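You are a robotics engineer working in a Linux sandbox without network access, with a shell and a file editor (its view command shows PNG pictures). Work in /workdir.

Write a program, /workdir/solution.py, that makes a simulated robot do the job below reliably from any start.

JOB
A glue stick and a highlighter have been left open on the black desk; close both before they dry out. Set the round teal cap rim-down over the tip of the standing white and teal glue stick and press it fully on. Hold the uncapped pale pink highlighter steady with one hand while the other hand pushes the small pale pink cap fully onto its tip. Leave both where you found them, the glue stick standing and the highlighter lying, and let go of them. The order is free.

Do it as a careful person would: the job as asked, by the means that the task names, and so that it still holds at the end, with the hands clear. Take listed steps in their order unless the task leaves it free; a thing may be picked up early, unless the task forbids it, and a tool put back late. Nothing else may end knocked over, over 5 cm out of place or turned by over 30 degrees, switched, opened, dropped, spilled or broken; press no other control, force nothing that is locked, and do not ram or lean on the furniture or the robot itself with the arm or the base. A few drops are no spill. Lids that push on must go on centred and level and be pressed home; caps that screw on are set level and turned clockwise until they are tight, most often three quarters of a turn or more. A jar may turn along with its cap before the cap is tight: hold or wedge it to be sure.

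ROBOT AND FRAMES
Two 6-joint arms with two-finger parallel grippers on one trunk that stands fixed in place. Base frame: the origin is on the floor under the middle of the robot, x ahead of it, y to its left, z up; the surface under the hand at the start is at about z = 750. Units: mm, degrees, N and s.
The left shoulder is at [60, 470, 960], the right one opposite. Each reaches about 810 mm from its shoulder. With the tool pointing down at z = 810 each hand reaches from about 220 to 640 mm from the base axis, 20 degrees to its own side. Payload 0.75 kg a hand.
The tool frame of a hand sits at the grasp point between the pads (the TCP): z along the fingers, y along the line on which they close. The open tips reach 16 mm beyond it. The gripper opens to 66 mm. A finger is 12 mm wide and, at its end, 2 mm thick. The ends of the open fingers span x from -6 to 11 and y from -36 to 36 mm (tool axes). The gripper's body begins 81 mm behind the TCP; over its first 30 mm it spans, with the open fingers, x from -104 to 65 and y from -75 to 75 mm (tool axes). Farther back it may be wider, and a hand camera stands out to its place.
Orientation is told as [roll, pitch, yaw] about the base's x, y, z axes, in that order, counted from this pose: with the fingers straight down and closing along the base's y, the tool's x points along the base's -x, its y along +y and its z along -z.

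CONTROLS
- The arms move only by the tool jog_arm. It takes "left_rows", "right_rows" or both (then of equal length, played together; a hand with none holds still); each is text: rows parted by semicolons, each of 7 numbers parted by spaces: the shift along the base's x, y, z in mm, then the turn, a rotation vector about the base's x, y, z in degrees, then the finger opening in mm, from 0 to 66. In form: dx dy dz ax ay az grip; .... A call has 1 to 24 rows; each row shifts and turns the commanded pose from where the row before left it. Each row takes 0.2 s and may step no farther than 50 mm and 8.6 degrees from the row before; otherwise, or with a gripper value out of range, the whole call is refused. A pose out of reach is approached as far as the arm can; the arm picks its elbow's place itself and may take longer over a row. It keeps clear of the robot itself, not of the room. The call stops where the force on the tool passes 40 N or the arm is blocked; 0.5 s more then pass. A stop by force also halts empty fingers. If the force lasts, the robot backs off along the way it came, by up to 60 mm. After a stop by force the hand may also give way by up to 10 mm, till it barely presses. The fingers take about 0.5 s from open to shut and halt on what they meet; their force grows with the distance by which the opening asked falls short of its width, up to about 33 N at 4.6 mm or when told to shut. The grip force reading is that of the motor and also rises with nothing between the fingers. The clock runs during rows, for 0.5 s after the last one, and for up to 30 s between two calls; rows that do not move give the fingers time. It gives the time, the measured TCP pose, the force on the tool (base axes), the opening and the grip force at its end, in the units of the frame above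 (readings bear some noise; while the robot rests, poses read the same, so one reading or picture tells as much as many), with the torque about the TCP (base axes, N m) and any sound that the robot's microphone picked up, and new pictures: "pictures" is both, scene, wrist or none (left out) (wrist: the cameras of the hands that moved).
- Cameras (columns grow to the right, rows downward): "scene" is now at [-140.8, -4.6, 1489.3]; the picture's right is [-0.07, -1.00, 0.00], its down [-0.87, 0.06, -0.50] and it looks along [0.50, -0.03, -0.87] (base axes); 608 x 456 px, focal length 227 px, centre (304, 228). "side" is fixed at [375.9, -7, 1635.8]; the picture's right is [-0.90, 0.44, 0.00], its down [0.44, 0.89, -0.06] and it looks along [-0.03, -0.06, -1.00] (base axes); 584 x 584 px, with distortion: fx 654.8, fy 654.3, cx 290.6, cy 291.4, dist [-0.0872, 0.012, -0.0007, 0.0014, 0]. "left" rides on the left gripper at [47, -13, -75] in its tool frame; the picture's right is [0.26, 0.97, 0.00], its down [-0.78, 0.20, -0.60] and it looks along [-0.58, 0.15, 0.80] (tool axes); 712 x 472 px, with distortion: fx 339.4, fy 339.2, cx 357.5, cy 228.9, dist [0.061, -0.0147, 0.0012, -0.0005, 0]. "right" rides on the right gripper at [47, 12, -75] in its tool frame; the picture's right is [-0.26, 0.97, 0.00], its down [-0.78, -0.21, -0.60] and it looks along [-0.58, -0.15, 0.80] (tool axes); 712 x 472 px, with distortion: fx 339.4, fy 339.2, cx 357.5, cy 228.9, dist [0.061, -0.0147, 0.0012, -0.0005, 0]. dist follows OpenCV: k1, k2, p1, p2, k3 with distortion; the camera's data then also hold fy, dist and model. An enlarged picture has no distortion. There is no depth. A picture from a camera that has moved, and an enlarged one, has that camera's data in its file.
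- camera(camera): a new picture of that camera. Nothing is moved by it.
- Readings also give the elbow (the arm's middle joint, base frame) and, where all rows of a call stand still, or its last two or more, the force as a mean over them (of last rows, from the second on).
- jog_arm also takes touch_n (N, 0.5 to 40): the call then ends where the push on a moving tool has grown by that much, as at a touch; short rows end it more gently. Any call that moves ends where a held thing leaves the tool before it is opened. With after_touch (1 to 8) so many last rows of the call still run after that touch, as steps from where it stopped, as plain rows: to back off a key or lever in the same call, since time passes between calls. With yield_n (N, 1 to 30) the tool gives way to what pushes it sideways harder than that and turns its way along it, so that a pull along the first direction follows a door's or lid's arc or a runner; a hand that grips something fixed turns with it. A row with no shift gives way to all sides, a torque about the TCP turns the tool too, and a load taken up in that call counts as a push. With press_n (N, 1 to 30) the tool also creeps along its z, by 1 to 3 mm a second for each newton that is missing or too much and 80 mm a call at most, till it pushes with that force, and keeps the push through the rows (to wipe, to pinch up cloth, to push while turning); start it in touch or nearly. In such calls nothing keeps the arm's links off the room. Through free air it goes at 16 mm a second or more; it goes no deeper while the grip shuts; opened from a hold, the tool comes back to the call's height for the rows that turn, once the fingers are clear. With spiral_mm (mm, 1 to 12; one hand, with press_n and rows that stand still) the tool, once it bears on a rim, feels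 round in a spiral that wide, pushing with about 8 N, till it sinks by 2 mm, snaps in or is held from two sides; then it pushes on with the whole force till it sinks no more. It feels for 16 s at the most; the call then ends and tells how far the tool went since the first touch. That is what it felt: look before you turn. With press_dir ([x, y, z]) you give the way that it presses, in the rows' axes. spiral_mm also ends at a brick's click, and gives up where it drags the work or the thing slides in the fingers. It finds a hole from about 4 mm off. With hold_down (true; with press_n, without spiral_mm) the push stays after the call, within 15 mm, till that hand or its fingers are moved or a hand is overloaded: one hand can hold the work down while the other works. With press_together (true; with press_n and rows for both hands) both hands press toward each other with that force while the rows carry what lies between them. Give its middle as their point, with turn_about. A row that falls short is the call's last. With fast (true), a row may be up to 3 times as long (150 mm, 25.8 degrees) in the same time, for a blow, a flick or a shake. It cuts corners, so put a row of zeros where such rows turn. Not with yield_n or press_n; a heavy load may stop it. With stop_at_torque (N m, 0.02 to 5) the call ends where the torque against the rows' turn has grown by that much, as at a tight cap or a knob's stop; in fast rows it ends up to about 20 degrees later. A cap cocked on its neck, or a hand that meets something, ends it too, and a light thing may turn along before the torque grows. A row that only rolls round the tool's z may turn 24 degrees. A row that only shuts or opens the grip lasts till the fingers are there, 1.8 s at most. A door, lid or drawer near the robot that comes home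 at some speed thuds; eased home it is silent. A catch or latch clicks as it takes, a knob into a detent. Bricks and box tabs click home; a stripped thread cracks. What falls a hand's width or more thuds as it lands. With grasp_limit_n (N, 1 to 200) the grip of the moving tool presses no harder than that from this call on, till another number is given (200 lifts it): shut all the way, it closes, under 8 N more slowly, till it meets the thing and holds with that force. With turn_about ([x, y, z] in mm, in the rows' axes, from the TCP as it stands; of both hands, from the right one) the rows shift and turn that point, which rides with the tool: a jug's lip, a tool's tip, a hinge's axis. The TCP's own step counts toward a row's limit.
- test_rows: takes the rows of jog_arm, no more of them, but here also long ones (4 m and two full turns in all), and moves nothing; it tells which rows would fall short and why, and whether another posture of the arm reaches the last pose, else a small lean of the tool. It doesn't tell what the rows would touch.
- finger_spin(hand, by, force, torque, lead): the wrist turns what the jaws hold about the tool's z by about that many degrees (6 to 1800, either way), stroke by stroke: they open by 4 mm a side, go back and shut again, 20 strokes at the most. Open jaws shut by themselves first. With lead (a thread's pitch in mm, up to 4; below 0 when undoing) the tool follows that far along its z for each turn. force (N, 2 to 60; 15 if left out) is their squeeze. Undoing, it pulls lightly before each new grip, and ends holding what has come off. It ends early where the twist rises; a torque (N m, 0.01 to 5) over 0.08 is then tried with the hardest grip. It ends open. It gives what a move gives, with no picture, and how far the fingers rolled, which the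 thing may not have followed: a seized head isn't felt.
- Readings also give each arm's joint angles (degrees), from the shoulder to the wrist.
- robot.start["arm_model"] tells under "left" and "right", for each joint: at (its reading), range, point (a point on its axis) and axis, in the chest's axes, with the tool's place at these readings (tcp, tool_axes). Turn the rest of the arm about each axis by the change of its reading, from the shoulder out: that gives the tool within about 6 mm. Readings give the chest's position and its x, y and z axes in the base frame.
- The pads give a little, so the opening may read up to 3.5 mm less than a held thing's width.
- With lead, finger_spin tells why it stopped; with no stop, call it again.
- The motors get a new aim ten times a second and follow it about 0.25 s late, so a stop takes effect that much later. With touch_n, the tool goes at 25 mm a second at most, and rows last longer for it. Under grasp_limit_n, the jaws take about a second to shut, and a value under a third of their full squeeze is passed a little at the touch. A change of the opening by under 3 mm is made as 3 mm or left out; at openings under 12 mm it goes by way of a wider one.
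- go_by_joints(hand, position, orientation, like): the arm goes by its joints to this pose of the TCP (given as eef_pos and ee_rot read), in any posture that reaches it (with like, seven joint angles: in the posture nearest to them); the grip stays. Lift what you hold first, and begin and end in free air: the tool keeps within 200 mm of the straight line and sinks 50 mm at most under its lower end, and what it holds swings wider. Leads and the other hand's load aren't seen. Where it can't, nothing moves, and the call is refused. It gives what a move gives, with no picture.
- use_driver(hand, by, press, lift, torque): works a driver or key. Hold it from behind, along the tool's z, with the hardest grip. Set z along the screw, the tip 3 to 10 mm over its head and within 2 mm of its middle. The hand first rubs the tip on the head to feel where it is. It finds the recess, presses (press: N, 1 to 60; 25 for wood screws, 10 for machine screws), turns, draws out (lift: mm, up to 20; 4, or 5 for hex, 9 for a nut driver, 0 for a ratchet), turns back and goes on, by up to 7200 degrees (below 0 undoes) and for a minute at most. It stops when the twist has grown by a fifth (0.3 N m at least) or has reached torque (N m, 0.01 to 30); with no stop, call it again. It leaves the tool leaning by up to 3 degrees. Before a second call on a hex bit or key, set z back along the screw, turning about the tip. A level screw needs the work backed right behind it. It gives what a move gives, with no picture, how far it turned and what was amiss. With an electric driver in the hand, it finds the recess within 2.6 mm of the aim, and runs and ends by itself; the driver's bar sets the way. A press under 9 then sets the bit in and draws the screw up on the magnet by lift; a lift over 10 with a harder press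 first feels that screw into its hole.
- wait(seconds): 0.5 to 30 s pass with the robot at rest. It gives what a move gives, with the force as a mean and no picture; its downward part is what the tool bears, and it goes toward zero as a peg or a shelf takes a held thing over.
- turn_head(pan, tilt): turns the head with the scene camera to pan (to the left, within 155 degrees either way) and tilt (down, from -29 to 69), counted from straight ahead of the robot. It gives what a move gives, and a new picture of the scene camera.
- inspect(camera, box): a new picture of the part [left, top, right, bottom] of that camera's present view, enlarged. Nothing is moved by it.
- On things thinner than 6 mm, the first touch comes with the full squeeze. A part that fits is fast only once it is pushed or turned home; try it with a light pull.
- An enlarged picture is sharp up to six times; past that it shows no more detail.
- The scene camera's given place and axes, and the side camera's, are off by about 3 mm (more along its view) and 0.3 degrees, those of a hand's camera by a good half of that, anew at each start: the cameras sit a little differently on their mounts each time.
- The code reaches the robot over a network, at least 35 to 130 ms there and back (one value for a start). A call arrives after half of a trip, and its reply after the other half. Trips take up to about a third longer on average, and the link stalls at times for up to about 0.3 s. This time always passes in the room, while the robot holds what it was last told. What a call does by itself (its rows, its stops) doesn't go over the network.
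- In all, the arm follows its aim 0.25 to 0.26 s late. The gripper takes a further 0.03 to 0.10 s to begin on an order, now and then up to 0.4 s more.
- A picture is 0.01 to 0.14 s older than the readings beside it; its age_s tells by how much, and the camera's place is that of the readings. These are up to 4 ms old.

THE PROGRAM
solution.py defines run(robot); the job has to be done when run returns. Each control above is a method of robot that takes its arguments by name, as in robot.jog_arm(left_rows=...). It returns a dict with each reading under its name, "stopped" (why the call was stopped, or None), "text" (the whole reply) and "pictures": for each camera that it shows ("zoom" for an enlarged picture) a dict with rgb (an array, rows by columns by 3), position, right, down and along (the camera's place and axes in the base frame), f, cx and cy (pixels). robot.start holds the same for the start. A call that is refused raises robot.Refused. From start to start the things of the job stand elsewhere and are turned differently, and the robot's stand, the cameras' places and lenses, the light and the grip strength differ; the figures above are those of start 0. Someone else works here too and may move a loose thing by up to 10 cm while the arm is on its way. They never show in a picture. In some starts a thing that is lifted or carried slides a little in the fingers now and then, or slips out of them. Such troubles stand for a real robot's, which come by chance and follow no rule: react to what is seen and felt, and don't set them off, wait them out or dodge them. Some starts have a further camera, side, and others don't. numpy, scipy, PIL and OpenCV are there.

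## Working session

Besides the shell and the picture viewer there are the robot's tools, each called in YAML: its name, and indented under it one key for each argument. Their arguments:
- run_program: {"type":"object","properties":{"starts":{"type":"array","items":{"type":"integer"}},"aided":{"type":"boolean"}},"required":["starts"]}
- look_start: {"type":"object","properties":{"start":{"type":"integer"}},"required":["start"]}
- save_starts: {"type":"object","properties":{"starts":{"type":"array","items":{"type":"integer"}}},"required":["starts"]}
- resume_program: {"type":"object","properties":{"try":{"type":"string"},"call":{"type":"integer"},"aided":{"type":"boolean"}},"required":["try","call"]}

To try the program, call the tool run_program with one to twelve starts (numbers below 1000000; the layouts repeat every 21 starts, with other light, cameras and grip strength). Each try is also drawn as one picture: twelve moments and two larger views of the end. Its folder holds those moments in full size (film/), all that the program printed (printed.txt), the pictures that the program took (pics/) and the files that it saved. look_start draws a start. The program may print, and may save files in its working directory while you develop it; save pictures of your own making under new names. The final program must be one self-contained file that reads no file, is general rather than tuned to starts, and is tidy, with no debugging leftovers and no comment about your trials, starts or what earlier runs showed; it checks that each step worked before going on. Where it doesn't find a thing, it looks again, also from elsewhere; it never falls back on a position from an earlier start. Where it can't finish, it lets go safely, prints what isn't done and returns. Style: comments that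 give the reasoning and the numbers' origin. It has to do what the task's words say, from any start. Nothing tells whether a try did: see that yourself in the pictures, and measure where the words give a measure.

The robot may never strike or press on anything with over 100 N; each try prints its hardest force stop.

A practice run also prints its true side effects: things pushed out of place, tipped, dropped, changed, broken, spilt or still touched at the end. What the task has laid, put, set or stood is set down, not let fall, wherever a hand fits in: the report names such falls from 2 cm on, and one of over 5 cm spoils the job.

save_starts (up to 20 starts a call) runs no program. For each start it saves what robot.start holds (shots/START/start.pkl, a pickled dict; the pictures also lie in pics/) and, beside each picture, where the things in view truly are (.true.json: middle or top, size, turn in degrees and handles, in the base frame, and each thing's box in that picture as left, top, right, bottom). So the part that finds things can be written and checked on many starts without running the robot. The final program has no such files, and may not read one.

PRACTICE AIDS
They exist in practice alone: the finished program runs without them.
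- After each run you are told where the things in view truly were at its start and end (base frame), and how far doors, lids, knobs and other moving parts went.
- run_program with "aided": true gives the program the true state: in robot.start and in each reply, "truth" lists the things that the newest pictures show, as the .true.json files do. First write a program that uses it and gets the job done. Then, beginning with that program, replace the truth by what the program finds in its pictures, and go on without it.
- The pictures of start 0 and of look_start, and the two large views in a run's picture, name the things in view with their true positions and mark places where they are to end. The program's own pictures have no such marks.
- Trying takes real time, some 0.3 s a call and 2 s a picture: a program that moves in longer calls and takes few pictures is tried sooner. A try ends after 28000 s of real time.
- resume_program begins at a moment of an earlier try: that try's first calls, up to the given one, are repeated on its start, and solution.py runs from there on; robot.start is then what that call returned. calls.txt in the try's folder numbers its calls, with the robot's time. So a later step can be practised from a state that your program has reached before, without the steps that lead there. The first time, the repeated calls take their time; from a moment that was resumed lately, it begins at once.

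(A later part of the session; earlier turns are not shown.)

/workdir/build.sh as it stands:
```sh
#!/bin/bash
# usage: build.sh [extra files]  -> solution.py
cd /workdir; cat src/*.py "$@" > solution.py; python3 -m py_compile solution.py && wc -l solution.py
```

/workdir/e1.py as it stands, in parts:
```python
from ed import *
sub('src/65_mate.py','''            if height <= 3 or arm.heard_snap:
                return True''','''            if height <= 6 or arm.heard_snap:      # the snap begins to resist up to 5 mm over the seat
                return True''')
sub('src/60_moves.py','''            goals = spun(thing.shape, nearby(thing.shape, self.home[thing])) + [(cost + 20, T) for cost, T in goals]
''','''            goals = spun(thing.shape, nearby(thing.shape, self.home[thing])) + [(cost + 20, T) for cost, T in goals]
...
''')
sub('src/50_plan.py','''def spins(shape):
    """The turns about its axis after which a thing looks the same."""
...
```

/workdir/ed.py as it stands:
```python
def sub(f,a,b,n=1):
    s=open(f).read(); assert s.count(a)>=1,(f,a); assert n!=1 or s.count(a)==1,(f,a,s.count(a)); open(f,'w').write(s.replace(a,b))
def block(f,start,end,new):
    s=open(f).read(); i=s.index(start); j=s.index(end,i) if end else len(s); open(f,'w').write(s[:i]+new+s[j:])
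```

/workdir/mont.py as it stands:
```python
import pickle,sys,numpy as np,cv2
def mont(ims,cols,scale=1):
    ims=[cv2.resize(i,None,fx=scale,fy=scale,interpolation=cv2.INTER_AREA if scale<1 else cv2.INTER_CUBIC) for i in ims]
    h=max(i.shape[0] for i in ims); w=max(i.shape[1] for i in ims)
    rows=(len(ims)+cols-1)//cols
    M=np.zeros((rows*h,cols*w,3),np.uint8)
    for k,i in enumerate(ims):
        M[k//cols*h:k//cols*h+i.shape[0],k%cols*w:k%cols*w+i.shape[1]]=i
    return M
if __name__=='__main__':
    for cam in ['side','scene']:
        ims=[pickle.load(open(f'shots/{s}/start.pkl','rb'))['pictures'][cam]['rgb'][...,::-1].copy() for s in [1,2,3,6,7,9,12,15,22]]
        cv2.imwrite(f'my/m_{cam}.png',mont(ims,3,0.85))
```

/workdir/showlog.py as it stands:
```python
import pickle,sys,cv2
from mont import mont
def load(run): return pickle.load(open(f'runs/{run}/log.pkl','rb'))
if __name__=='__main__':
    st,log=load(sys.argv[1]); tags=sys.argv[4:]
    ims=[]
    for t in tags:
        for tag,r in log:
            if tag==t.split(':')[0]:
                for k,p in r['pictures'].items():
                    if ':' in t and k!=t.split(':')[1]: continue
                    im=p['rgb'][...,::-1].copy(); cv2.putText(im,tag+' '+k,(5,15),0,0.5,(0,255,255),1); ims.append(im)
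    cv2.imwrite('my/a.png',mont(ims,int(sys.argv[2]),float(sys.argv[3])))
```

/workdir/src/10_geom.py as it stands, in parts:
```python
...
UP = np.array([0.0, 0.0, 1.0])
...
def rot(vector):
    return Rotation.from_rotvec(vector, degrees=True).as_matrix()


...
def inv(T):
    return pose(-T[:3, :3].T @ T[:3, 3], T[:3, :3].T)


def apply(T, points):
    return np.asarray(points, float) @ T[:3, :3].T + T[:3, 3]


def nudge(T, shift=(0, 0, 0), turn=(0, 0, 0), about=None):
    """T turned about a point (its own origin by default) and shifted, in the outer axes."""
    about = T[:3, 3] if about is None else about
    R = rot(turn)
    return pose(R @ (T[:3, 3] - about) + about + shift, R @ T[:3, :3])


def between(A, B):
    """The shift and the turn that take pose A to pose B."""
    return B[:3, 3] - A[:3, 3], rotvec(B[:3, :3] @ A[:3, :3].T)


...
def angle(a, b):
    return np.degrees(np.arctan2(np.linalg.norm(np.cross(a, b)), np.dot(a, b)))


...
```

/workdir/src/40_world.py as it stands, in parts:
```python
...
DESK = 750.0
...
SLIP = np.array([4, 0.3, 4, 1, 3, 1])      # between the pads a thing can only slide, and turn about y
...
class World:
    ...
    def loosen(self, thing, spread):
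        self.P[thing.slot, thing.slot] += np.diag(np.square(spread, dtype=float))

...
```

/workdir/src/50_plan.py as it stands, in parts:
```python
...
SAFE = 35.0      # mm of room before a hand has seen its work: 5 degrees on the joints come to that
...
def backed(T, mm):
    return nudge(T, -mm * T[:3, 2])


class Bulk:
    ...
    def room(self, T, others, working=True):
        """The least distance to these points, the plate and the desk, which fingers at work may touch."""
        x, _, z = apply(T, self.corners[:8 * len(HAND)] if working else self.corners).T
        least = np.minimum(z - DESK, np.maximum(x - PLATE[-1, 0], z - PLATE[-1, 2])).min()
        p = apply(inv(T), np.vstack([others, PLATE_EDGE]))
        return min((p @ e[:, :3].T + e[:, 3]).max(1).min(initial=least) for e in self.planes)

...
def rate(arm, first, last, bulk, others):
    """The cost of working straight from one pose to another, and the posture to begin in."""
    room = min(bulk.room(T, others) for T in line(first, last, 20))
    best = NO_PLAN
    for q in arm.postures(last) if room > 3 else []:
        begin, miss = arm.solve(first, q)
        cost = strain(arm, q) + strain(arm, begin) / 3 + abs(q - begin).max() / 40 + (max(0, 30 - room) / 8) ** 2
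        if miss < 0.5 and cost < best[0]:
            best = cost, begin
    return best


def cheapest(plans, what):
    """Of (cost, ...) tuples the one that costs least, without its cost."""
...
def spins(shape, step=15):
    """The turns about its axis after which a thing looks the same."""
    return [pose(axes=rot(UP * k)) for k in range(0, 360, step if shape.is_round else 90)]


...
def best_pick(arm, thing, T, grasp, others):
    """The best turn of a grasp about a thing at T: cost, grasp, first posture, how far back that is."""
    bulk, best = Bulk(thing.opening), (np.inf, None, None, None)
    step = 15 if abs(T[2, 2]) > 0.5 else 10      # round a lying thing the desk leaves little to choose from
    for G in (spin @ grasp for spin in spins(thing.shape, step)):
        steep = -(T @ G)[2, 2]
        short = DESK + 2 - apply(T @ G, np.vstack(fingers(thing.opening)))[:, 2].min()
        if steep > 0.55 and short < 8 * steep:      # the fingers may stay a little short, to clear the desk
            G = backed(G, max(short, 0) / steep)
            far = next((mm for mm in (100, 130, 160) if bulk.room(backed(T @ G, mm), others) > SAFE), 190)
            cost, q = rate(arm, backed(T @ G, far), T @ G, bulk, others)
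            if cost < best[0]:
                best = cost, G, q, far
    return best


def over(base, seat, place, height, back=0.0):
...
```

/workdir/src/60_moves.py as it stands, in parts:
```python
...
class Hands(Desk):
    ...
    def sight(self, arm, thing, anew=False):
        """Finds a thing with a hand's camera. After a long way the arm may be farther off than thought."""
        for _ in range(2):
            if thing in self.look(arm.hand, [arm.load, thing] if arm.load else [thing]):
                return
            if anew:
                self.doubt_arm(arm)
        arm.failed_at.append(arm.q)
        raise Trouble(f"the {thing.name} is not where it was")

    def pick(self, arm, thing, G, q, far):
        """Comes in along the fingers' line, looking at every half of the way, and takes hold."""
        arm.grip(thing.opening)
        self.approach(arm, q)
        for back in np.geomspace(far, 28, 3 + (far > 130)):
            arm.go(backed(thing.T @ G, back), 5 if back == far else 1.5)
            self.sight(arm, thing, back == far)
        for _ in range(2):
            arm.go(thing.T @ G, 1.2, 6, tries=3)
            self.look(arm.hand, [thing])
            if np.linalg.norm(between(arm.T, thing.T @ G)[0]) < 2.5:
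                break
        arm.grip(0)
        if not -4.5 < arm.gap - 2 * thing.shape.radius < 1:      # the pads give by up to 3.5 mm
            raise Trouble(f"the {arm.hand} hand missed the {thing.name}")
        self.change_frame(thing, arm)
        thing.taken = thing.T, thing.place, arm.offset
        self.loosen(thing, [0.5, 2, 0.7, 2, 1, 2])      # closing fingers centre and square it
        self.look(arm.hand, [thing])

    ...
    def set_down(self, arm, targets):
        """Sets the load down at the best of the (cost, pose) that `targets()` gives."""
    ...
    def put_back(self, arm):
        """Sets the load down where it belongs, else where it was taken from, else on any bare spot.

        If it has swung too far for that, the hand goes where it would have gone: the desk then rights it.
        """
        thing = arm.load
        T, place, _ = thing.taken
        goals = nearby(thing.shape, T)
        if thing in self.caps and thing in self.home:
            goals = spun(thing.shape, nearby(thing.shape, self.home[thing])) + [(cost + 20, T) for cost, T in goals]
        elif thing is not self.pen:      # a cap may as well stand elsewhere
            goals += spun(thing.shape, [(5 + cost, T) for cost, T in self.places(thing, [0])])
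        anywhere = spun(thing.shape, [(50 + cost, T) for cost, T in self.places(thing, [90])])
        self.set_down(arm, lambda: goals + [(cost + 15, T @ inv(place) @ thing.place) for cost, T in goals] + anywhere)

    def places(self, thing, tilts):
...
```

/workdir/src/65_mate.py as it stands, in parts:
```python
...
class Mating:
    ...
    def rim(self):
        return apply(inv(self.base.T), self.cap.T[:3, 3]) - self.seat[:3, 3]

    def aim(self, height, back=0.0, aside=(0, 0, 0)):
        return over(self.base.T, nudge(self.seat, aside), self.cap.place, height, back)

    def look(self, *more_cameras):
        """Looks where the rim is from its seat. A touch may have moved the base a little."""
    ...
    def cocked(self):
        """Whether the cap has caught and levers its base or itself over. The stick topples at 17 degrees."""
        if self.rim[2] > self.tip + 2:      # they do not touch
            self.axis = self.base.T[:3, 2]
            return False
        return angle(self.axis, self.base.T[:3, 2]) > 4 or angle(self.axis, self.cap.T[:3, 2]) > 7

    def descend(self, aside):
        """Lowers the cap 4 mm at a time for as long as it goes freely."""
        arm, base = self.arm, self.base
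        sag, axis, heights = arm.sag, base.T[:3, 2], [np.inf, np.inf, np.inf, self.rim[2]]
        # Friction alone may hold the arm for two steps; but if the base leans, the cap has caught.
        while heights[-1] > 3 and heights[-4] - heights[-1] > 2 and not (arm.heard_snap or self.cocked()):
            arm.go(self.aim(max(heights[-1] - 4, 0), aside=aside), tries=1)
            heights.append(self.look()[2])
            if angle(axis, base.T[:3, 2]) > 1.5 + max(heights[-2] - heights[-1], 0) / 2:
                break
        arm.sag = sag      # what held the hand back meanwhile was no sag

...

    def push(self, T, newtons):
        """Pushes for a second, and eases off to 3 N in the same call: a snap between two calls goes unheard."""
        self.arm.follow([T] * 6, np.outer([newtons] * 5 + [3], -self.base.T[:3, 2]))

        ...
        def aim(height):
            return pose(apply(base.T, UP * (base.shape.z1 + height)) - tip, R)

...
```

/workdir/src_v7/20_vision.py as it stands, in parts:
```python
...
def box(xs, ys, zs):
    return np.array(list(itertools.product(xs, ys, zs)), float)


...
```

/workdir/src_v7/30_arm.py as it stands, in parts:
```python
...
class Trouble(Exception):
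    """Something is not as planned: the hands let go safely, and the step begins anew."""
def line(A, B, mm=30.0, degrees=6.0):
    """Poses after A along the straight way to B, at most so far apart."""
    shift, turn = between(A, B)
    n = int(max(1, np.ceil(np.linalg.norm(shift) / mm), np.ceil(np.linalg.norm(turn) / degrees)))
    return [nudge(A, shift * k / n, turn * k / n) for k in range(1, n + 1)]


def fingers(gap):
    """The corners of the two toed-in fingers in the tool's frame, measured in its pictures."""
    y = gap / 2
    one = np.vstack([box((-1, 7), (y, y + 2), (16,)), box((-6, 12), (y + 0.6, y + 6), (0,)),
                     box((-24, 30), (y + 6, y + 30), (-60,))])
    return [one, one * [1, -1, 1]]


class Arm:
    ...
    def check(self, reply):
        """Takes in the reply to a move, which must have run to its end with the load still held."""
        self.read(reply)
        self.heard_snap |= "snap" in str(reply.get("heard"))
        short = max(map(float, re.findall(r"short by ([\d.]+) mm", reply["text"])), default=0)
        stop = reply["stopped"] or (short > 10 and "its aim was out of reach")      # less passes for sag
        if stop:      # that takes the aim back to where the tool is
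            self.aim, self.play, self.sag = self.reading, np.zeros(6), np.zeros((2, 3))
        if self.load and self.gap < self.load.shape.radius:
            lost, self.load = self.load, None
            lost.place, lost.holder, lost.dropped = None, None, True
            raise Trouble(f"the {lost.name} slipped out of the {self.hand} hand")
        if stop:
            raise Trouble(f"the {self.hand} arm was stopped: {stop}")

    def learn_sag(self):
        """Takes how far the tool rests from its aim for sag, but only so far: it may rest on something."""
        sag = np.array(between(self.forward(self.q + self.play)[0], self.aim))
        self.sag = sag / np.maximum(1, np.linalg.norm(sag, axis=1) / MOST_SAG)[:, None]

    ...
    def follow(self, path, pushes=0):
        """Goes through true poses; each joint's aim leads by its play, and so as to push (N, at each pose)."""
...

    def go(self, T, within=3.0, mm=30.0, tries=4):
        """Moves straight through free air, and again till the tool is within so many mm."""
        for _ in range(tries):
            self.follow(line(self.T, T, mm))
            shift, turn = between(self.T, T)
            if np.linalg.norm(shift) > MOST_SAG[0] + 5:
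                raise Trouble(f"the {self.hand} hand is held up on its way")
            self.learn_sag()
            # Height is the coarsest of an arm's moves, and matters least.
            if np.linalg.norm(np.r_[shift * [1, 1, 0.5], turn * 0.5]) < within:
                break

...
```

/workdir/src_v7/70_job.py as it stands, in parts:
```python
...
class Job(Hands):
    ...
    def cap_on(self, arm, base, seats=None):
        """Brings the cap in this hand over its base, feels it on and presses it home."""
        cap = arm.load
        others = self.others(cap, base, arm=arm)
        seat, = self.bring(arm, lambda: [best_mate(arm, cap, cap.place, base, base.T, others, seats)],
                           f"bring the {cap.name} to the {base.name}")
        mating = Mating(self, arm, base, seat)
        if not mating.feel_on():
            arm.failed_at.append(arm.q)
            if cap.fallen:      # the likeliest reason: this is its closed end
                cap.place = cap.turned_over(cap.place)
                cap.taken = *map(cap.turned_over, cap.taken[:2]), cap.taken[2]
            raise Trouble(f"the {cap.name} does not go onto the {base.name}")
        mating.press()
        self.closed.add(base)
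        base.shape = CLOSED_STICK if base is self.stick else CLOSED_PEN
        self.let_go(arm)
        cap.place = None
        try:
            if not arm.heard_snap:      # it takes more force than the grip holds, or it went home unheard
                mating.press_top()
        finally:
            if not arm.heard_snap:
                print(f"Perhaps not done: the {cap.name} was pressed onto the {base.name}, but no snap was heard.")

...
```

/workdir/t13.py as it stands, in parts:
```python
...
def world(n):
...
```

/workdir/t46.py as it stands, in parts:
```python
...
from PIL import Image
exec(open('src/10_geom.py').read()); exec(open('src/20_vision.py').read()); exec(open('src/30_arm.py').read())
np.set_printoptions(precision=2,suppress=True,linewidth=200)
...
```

```bash
cd /workdir && rm -rf src_v8 && cp -r src src_v8 && cat > e2.py <<'EOF'
from ed import *
A='src/30_arm.py'
sub(A,'''        if stop:
            raise Trouble(f"the {self.hand} arm was stopped: {stop}")
''','''        if stop:
            self.fail(f"the {self.hand} arm was stopped: {stop}")

    def fail(self, reason):
        self.failed_at.append(self.q)
        raise Trouble(reason)
''')
sub(A,'''    def go(self, T, within=3.0, mm=30.0, tries=4):
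        """Moves straight through free air, and again till the tool is within so many mm."""
''','''    def go(self, T, within=3.0, mm=30.0, tries=4, lowest=-np.inf):
        """Moves straight, and again till the tool is within so many mm. `lowest` bounds the sag's z."""
''')
sub(A,'''            self.learn_sag()
            # Height is''','''            self.learn_sag()
            self.sag[0, 2] = max(self.sag[0, 2], lowest)
            # Height is''')
M='src/60_moves.py'
sub(M,'''        arm.failed_at.append(arm.q)
        raise Trouble(f"the {thing.name} is not where it was")
''','''        arm.fail(f"the {thing.name} is not where it was")
''')
sub(M,'''        for _ in range(2):
            arm.go(thing.T @ G, 1.2, 6, tries=3)
''','''        lowest = arm.sag[0, 2] - 1      # from here on it may be the desk that holds the fingertips up
        for _ in range(2):
            arm.go(thing.T @ G, 1.2, 6, tries=3, lowest=lowest)
''')
sub(M,'''            raise Trouble(f"the {arm.hand} hand missed the {thing.name}")
''','''            arm.fail(f"the {arm.hand} hand missed the {thing.name}")
''')
sub(M,'''        If it has swung too far for that, the hand goes where it would have gone: the desk then rights it.
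''','''        If it has swung too far for that, the hand makes up for half of the swing or none: the desk rights it.
''')
sub(M,'''        self.set_down(arm, lambda: goals + [(cost + 15, T @ inv(place) @ thing.place) for cost, T in goals] + anywhere)
''','''
        def targets():
            shift, turn = between(np.eye(4), inv(place) @ thing.place)
            swung = [(15 * part ** 2, nudge(np.eye(4), part * shift, part * turn)) for part in (0, 0.5, 1)]
            return [(cost + more, T @ by) for cost, T in goals for more, by in swung] + anywhere

        self.set_down(arm, targets)
''')
P='src/50_plan.py'
block(P,'    step = 15 if abs(T[2, 2])','    return best\n\n\ndef over','''    step = 15 if abs(T[2, 2]) > 0.5 else 10      # round a lying thing the desk leaves little to choose from
    tips = box((-6, 11), np.array([-1, 1]) * (thing.opening / 2 + 3), (16,))      # as the gripper's data give them
    for G in (spin @ grasp for spin in spins(thing.shape, step)):
        askew, steep = -(T @ G)[2, 1:3]
        short = DESK + 2 - apply(T @ G, tips)[:, 2].min()
        if steep > 0.55 and short < 9.5 * steep:      # the fingers may stay a little short, to clear the desk
            G = backed(G, max(short, 0) / steep)
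            far = next((mm for mm in (100, 130, 160) if bulk.room(backed(T @ G, mm), others) > SAFE), 190)
            cost, q = rate(arm, backed(T @ G, far), T @ G, bulk, others)
            cost += (8 * askew) ** 2      # askew, one finger stays well above the other
            if cost < best[0]:
                best = cost, G, q, far
''')
T='src/65_mate.py'
block(T,'    def descend(self, aside):','    def push(self','''    def at_tip(self, height):
        """Whether a rim at this height may be resting on the tip's edge, which is bevelled."""
        return -2.5 < height - self.tip < 0.5

    def descend(self, aside):
        """Lowers the cap 4 mm at a time for as long as it goes freely."""
        arm, base = self.arm, self.base
        sag, axis, heights = arm.sag, base.T[:3, 2], [np.inf, np.inf, np.inf, self.rim[2]]
        # Friction alone may hold the arm for two steps.
        while heights[-1] > 3 and heights[-4] - heights[-1] > 2 and not (arm.heard_snap or self.cocked()):
            arm.go(self.aim(max(heights[-1] - 4, 0), aside=aside), tries=1)
            *off, height = self.look() - aside
            # On the tip, a cap that is near the middle gets one more push. More would turn it in the fingers.
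            caught = self.at_tip(height) and (self.at_tip(heights[-1]) or np.hypot(*off) > 1.3)
            if caught or angle(axis, base.T[:3, 2]) > 1.5 + max(heights[-1] - height, 0) / 2:
                break
            heights.append(height)
        arm.sag = sag      # what held the hand back meanwhile was no sag

    def line_up(self, height, aside):
        """Brings the rim to within a millimetre of the axis, which is as near as these arms go."""
        for _ in range(4):
            self.arm.go(self.aim(height, aside=aside), 0.7, 8, tries=2)
            off = np.hypot(*(self.look(*[self.base.holder.hand] if self.base.holder else []) - aside)[:2])
            if self.cocked() or off < 1:
                return
        if off > 4.5:
            self.arm.fail(f"the {self.arm.hand} hand cannot line the {self.cap.name} up")

    def feel_on(self):
        """Lowers the cap in small steps to its seat. Where it catches, it is lifted and aimed anew."""
        arm, base = self.arm, self.base
        for height, back in ((25, 75), (18, 25)):      # from aside the cap does not yet hide the tip
            self.world.loosen(self.cap, SLIP / 5)
            arm.go(self.aim(self.tip + height, back), 3, 15)
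            self.world.sight(arm, base, back > 50)
        height, arm.heard_snap = self.tip + 9, False
        for peck in range(30):
            # The arms' scatter is as wide as the fit, so about one go in three gets in. If the cap keeps
            # catching, the pictures are off as well: try round about, in a widening spiral.
            aside = rot(UP * 137 * peck) @ [0.35 * np.sqrt(max(0, peck - 8)), 0, 0]
            self.line_up(height, aside)
            self.descend(aside)
            caught = self.rim[2]
            if caught <= 6 or arm.heard_snap:      # the snap begins to resist up to 5 mm over the seat
                return True
            if self.cocked():      # to follow the base now would push it over: draw the cap right off
                arm.follow(line(arm.T, nudge(arm.T, (self.tip + 14 - caught) * self.axis), 6))
                self.world.loosen(base, [2, 2, 1, 4, 4, 1])
                self.world.loosen(self.cap, SLIP / 2)
                self.look()
                height = self.tip + 9
            else:
                height = self.tip + 7 if caught > self.tip - 4 else caught + 4
                arm.follow([nudge(arm.T, (height + 1 - caught) * base.T[:3, 2])])
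        return False

''')
J='src/70_job.py'
sub(J,'''            arm.failed_at.append(arm.q)
            if cap.fallen''','''            if cap.fallen''')
sub(J,'''            raise Trouble(f"the {cap.name} does not go onto the {base.name}")''','''            arm.fail(f"the {cap.name} does not go onto the {base.name}")''')
EOF
cat ed.py; python3 e2.py && diff -r src src_v8 | grep -c '^[<>]'; sed -n '/^def best_pick/,/^def over/p' src/50_plan.py; awk 'length>120' src/*.py; cat benchall.sh
```

```text
def sub(f,a,b,n=1):
    s=open(f).read(); assert s.count(a)>=1,(f,a); assert n!=1 or s.count(a)==1,(f,a,s.count(a)); open(f,'w').write(s.replace(a,b))
def block(f,start,end,new):
    s=open(f).read(); i=s.index(start); j=s.index(end,i) if end else len(s); open(f,'w').write(s[:i]+new+s[j:])
90
def best_pick(arm, thing, T, grasp, others):
    """The best turn of a grasp about a thing at T: cost, grasp, first posture, how far back that is."""
    bulk, best = Bulk(thing.opening), (np.inf, None, None, None)
    step = 15 if abs(T[2, 2]) > 0.5 else 10      # round a lying thing the desk leaves little to choose from
    tips = box((-6, 11), np.array([-1, 1]) * (thing.opening / 2 + 3), (16,))      # as the gripper's data give them
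    for G in (spin @ grasp for spin in spins(thing.shape, step)):
        askew, steep = -(T @ G)[2, 1:3]
        short = DESK + 2 - apply(T @ G, tips)[:, 2].min()
        if steep > 0.55 and short < 9.5 * steep:      # the fingers may stay a little short, to clear the desk
            G = backed(G, max(short, 0) / steep)
            far = next((mm for mm in (100, 130, 160) if bulk.room(backed(T @ G, mm), others) > SAFE), 190)
            cost, q = rate(arm, backed(T @ G, far), T @ G, bulk, others)
            cost += (8 * askew) ** 2      # askew, one finger stays well above the other
            if cost < best[0]:
                best = cost, G, q, far
    return best


def over(base, seat, place, height, back=0.0):
#!/bin/bash
# usage: benchall.sh MODE [layouts]
cd /workdir; M=$1; shift; L=${@:-$(seq 0 20)}; A=(); B=(); i=0
for n in $L; do if (( i++ % 2 )); then A+=($n); else B+=($n); fi; done
OMP_NUM_THREADS=1 timeout 560 python3 bench.py $M ${A[@]} > b1.txt 2>&1 &
OMP_NUM_THREADS=1 timeout 560 python3 bench.py $M ${B[@]} > b2.txt 2>&1; wait; sort -n b1.txt b2.txt | sed -E "s/ (teal|pink) [0-9]+ let_go//g; s/ wait\[[0-9 -]*\]//g; s/Beginning anew: //g" | cut -c1-${W:-250}
```

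```bash
cd /workdir && head -60 bench.py; ./build.sh dev_run.py && time W=200 ./benchall.sh - 
```

```text
# kinematic bench for the planner: perfect sight, perfect arms; reports clearances
from devlib import *
import json,os
TRIES=3
import devlib; devlib.TRIES=4
TN={'glue stick':'glue stick','teal cap':'glue stick cap','highlighter':'highlighter','pink cap':'highlighter cap'}
def layout(n):
    tr={}
    for m in (n,n+21):
        for f in glob.glob('shots/%d/pics/*.true.json'%m):
            j=json.load(open(f))
            for t in (j if isinstance(j,list) else j['things']): tr.setdefault(t['name'],t)
    P={k:true_pose(tr[v]) for k,v in TN.items() if v in tr}
    c=apply(P['highlighter'],PEN.middle)*[1,1,0]+[0,0,750]
    P.setdefault('teal cap',pose(c+[159,158,0])); P.setdefault('pink cap',pose(c+[53,10,0],rot([0,0,45])))
    return P
OVS=pickle.load(open('my/ov.pkl','rb'))
EDGE=110
class Bench(Job):
    def __init__(s,n,P):
        class Fake: start=pickle.load(open('shots/%d/start.pkl'%n,'rb'))
        Job.__init__(s,Fake); s.P0=P; s.nclosed=P.get('closed',0); s.steps=[]; s.near={}; s.OV=View(OVS[n]); s.overview=s.OV; s.phase=''; s.top=0; s.keep={}
        for t in s.things: s.keep[t]=P[t.name]
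        for a in s.arms.values(): s.patch(a)
    def note(s,a):
        b=Bulk(a.gap,a.load.shape,a.load.place) if a.load else Bulk(a.gap)
        for t in s.things:
            if t.place is None or t is a.load or t.holder or t is s.target: continue
            pts=apply(inv(a.T),skin(t.shape,t.T)); d=min((pts@e[:,:3].T+e[:,3]).max(1).min() for e in b.planes)
            if d<s.near.get(t.name,(99,))[0]: s.near[t.name]=(round(d),s.phase)
        o,=[x for x in s.arms.values() if x is not a]
        if s.phase not in('cap_on','let_go'):
            pts=apply(inv(a.T),Bulk(o.gap).skin(o.T)); d=min((pts@e[:,:3].T+e[:,3]).max(1).min() for e in b.planes)
            if d<s.near.get('hand',(99,))[0]: s.near['hand']=(round(d),s.phase)
        if a.load: s.top=max(s.top,apply(a.load.T,a.load.shape.bounds)[:,2].min()-DESK)
    target=None
    def patch(s,a):
        def follow(path,push=0):
            for T in path:
                if a.load: T=nudge(T,UP*max(0,DESK-apply(T@a.load.place,skin(a.load.shape,np.eye(4)))[:,2].min()))
                a.q,miss=a.solve(T,a.q); s.note(a)
                if miss>3: s.steps.append('MISS%d'%miss)
            if np.any(push): a.heard_snap=True
        def swing_to(q):
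            w=list(a.way(a.q,q,2+int(abs(q-a.q).max()/35)))
            for u,v in zip(w,w[1:]):
                if (v<a.range[:,0]).any() or (v>a.range[:,1]).any(): s.steps.append('RANGE')
                for p in np.linspace(u,v,8): a.q=p; s.note(a)
        def grip(o): a.opening=o; a.gap=o if o else 2*s.target.shape.radius-1.3
        a.follow,a.swing_to,a.grip=follow,swing_to,grip
    def look(s,name,things,*a,**k): return things
    def watch(s): pass
    def survey(s,things):
        s.overview=s.OV
        for t in things:
            if t.place is None: s.put(t,s.keep[t],np.ones(6))
            if not t.taken: s.home[t]=s.P0.get(t.name+' home',t.T)
        if s.P0.pop('closed',0):
            for b,sh in ((s.stick,CLOSED_STICK),(s.pen,CLOSED_PEN))[:s.nclosed]: s.closed.add(b); b.shape=sh; s.caps[b].place=None
    def pick(s,arm,thing,G,q,far):
1717 solution.py
0  | l:teal@41 on[494 -74] e66 l:pink@41 r:high@98 on[435 -50] e80 | high 16 pick | top 195 11s 
1  | l:teal@25 on[454 -29] e64 l:pink@33 r:high@98 on[400 -50] e73 | glue 22 pick high 18 pick | top 195 11s 
2  | r:teal@41 on[569 -66] e82 l:pink@41 r:high@98 on[470 -50] e74 | high 16 pick | top 195 11s 
3  | r:teal@25 on[465 -105] e94 l:pink@41 r:high@98 on[400 -85] e75 | glue 19 pick high 17 pick | top 195 11s 
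4  | l:teal@33 on[418 15] e95 r:pink@30 l:pink@33 r:high@98 on[470 -15] e71 | high 15 pick | top 199 40s 
5  | l:teal@25 on[469  8] e72 l:pink@25 r:high@98 on[400 -15] e71 | high 19 travel | top 195 11s 
6  | l:teal@25 on[324 -20] e91 r:pink@30 l:pink@25 r:high@98 on[470 55] e72 | glue 20 lower high 13 pick | top 259 37s 
7  | l:teal@25 on[395 -2] e84 l:pink@25 r:high@98 on[330 -15] e71 | glue 21 pick high 20 travel | top 235 11s 
8  | l:teal@33 on[436 -18] e83 r:pink@30 l:pink@33 r:high@98 on[400 -50] e73 | glue 19 lower high 14 pick | top 195 37s 
9  | l:teal@41 on[530 -21] e72 l:pink@25 r:high@98 on[470 20] e67 | high 19 travel | top 235 11s 
10  | l:teal@25 on[392 38] e94 l:pink@33 r:high@98 on[470 20] e80 | glue 22 pick high 18 pick | top 215 11s 
11  | l:teal@33 on[462 -42] e71 l:pink@25 r:high@98 on[400 -15] e71 | high 17 travel | top 195 11s 
12  | l:teal@25 on[391 69] e101 l:pink@25 r:high@98 on[400 -15] e71 | high 18 travel | top 215 11s 
13  | l:teal@41 on[543 -8] e72 l:pink@41 r:high@98 on[470 -50] e74 | high 15 pick | top 215 11s 
14  | l:teal@33 on[388 -27] e90 r:pink@45 l:pink@41 r:high@98 on[400 -85] e75 | glue 20 lower high 15 pick | top 195 39s 
15  | r:teal@50 on[447 106] e76 l:pink@25 r:high@98 on[435 55] e83 | high 20 pick glue 7 pick | top 195 85s 
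16  | l:teal@25 on[380 45] e98 l:pink@25 r:high@98 on[435 20] e75 | glue 11 pick high 16 travel | top 215 12s 
17  | l:teal@25 on[355 13] e94 r:pink@30 l:pink@41 r:high@98 on[365 -50] e87 | glue 19 lower high 16 pick | top 216 41s 
18  | l:teal@25 on[375 19] e92 l:pink@33 r:high@98 on[435 -15] e78 | glue 17 pick high 19 pick | top 195 11s 
19  | l:teal@50 on[445 60] e68 l:pink@41 r:high@98 on[435 -15] e88 | glue 16 pick high 16 pick | top 216 12s 
20  | r:teal@41 on[439 67] e78 l:pink@41 r:high@98 on[470 20] e90 | glue 13 pick high 18 pick | top 235 11s 
real	3m53.423s
user	7m24.509s
sys	0m0.574s
```

```bash
cd /workdir && cat devlib.py | head -20; sed -n 60,120p bench.py; grep -h "" /dev/null; for r in runs/*_start15 runs/*_start36 runs/*_start57 runs/*_start78; do echo $r $(grep "> pick\|> move" $r/dev.txt | cut -d'>' -f2 | tr '\n' ';'); done
```

```text
import glob,pickle,sys,time
for _f in sorted(glob.glob('/workdir/src/*.py')): exec(compile(open(_f).read(),_f,'exec'))
from showlog import load
from mont import mont
np.set_printoptions(precision=2,suppress=True,linewidth=170)
SH={'glue stick':STICK,'glue stick cap':TEAL_CAP,'highlighter':PEN,'highlighter cap':PINK_CAP}
def true_pose(t):
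    c=np.array(t['centre'])
    if t['name']=='highlighter':
        R=rot([0,0,t['yaw']+90])@rot([0,90,0]); return pose(c+R[:,2]*53.5,R)
    return pose([c[0],c[1],750],rot([0,0,t['yaw']]))
def draw(view,shape,C,solids=(),im=None,col=(0,255,255)):
    im=np.ascontiguousarray(view.rgb[...,::-1]).astype(np.uint8) if im is None else im
    try:
        l=Outline(view,shape,C,solids,5)
        at,iv,ok=find_edges(view,l,C,3)
    except Exception: return im
    for u,a,o in zip(view.pixels(apply(C,l.points)),at,ok):
        cv2.circle(im,tuple(int(v) for v in u*16),12,(0,255,0) if o and np.linalg.norm(u-a)<1.2 else (0,0,255),-1,cv2.LINE_AA,4)
    return im
    def pick(s,arm,thing,G,q,far):
        s.steps.append('%s:%s@%d%s'%(arm.hand[0],thing.name[:4],round(angle(G[:3,2],-UP)),'/%d'%G[2,3] if G[2,3]<-40 else '')); s.phase='pick'; s.target=thing; Job.pick(s,arm,thing,G,q,far); s.phase=''
    def travel(s,arm,q):
        p,t=s.phase,s.target; s.phase='travel'; s.target=None; Job.travel(s,arm,q); s.phase,s.target=p,t
    def cap_on(s,arm,base,*a):
        s.phase='cap_on'; s.target=base; Job.cap_on(s,arm,base,*a); s.steps.append('on%s e%d'%(np.round(base.T[:2,3]).astype(int),arm.q[2])); s.phase=''
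    def let_go(s,arm):
        if s.phase!='cap_on': s.target=arm.load
        else: s.keep['c']=arm.load; arm.load.shape=Shape([('teal',rod(1,0,12))],True)
        t=arm.load; s.phase='let_go'; Job.let_go(s,arm); s.phase=''
        if 100<angle(t.T[:3,2],UP)<140: t.place=resting(t.shape,90,heading(t.T[:3,2]),apply(t.T,t.shape.middle)*[1,1,0]); s.steps.append('tip')
    def lower(s,arm,T): s.phase='lower'; s.target=None; Job.lower(s,arm,T); s.phase=''
    def stand_by(s,arm): Job.stand_by(s,arm); s.steps.append('wait%s'%np.round(arm.T[:3,3]).astype(int))
def go(n,P,tag=''):
    import devlib
    W=Bench(n,P); t0=time.time(); out=[]; devlib.print=lambda *a: out.append(a[0].replace('there is no safe way to','no way').replace('highlighter','pen')[:70])
    W.work()
    for b in (W.stick,W.pen):
        d=np.linalg.norm(apply(b.T-W.home[b],b.shape.middle)); a=angle(b.T[:3,2],W.home[b][:3,2])
        if d>3 or a>3: W.steps.append('%s off %d/%d'%(b.name[:4],d,a))
    print(n,tag,'|',' '.join(W.steps).replace('  ',' ').replace('[ ','['),'|',' '.join('%s %d %s'%(k[:4],*v) for k,v in W.near.items() if v[0]<25),'| top %d %.0fs'%(W.top,time.time()-t0),sorted(set(out)) or '',flush=True)
if __name__=='__main__':
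    for n in [int(v) for v in sys.argv[2:]]:
        rng=np.random.default_rng([int(os.environ.get('SEED',0)),n])
        P={k:nudge(T,rng.normal(0,1,3)*[1,1,0]) for k,T in layout(n).items()}; tag=''
        M=sys.argv[1]; SHP={k:SH[v] for k,v in TN.items()}
        if M!='-':
            name={'t':'teal cap','p':'pink cap','h':'highlighter','H':'highlighter','s':'glue stick'}[M[0]]; sh=SHP[name]
            if M[1]!='m': P[name+' home']=P[name]
            P['closed']={'h':1,'p':1,'H':2,'s':1}.get(M[0],0) if M[1]!='m' else 0
            if M[0]=='H': sh=CLOSED_PEN
            others=np.vstack([skin(SHP[k],P[k]) for k in TN if k!=name])
            c=apply(P['highlighter'],PEN.middle)*[1,1,0]
            while 1:
                h=rng.uniform(0,360); mid=apply(P[name],sh.middle)*[1,1,0]
                if M[1]=='m': T=nudge(P[name],rot(UP*h)@[rng.uniform(40,100),0,0])
                else: T=resting(sh,90 if M[1]=='l' else 180,h,mid+np.clip(rng.normal(0,40,3),-80,80)*[1,1,0])
                side=(apply(T,sh.middle)-c)@unit([-1,1,0])
                if (M[0]!='h' or np.linalg.norm(skin(sh,T)-P['pink cap'][:3,3],axis=1).min()>28) and np.linalg.norm(skin(sh,T)[::7,None]-others,axis=2).min()>(25 if M[1]=='m' else 3) and -90<side<EDGE: break
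            P[name]=T; tag='%s h%d'%(np.round(apply(T,sh.middle)[:2]).astype(int),h)
        go(n,P,tag)
runs/023_start15 pick right teal cap; pick left pink cap; pick right highlighter;
runs/030_start36 pick right teal cap; pick left pink cap; pick right highlighter;
runs/032_start36 pick right teal cap; pick left pink cap; pick right highlighter;
runs/033_start57 pick right teal cap; pick left pink cap; pick right highlighter;
runs/036_start78 pick right teal cap; pick left pink cap; pick right highlighter;
```

```bash
cd /workdir && sed -i "s#glob.glob('/workdir/src/\*.py')#glob.glob('/workdir/%s/*.py'%__import__('os').environ.get('SRC','src'))#" devlib.py && (SRC=src_v8 OMP_NUM_THREADS=1 python3 bench.py - 15 16 & OMP_NUM_THREADS=1 python3 bench.py tl 7 70 2>&1 | head -3; wait) | cut -c1-250
```

```text
7 [394  57] h276 | l:teal@105 l:teal@60 on[395 -2] e119 l:pink@25 wait[540 125 820] r:high@98 on[330 -15] e71 | glue 21 pick teal 21 let_go high 20 travel pink 15 let_go | top 235 73s 
Traceback (most recent call last):
  File "/workdir/bench.py", line 84, in <module>
15  | r:teal@50 on[447 106] e76 l:pink@25 wait[541 195 820] r:high@98 on[435 55] e83 | pink 15 let_go high 20 pick glue 7 pick teal 22 let_go | top 195 95s 
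16  | l:teal@25 on[380 45] e98 l:pink@25 wait[541 195 820] r:high@98 on[435 20] e75 | glue 11 pick teal 21 let_go high 16 travel pink 15 let_go | top 215 11s 
```

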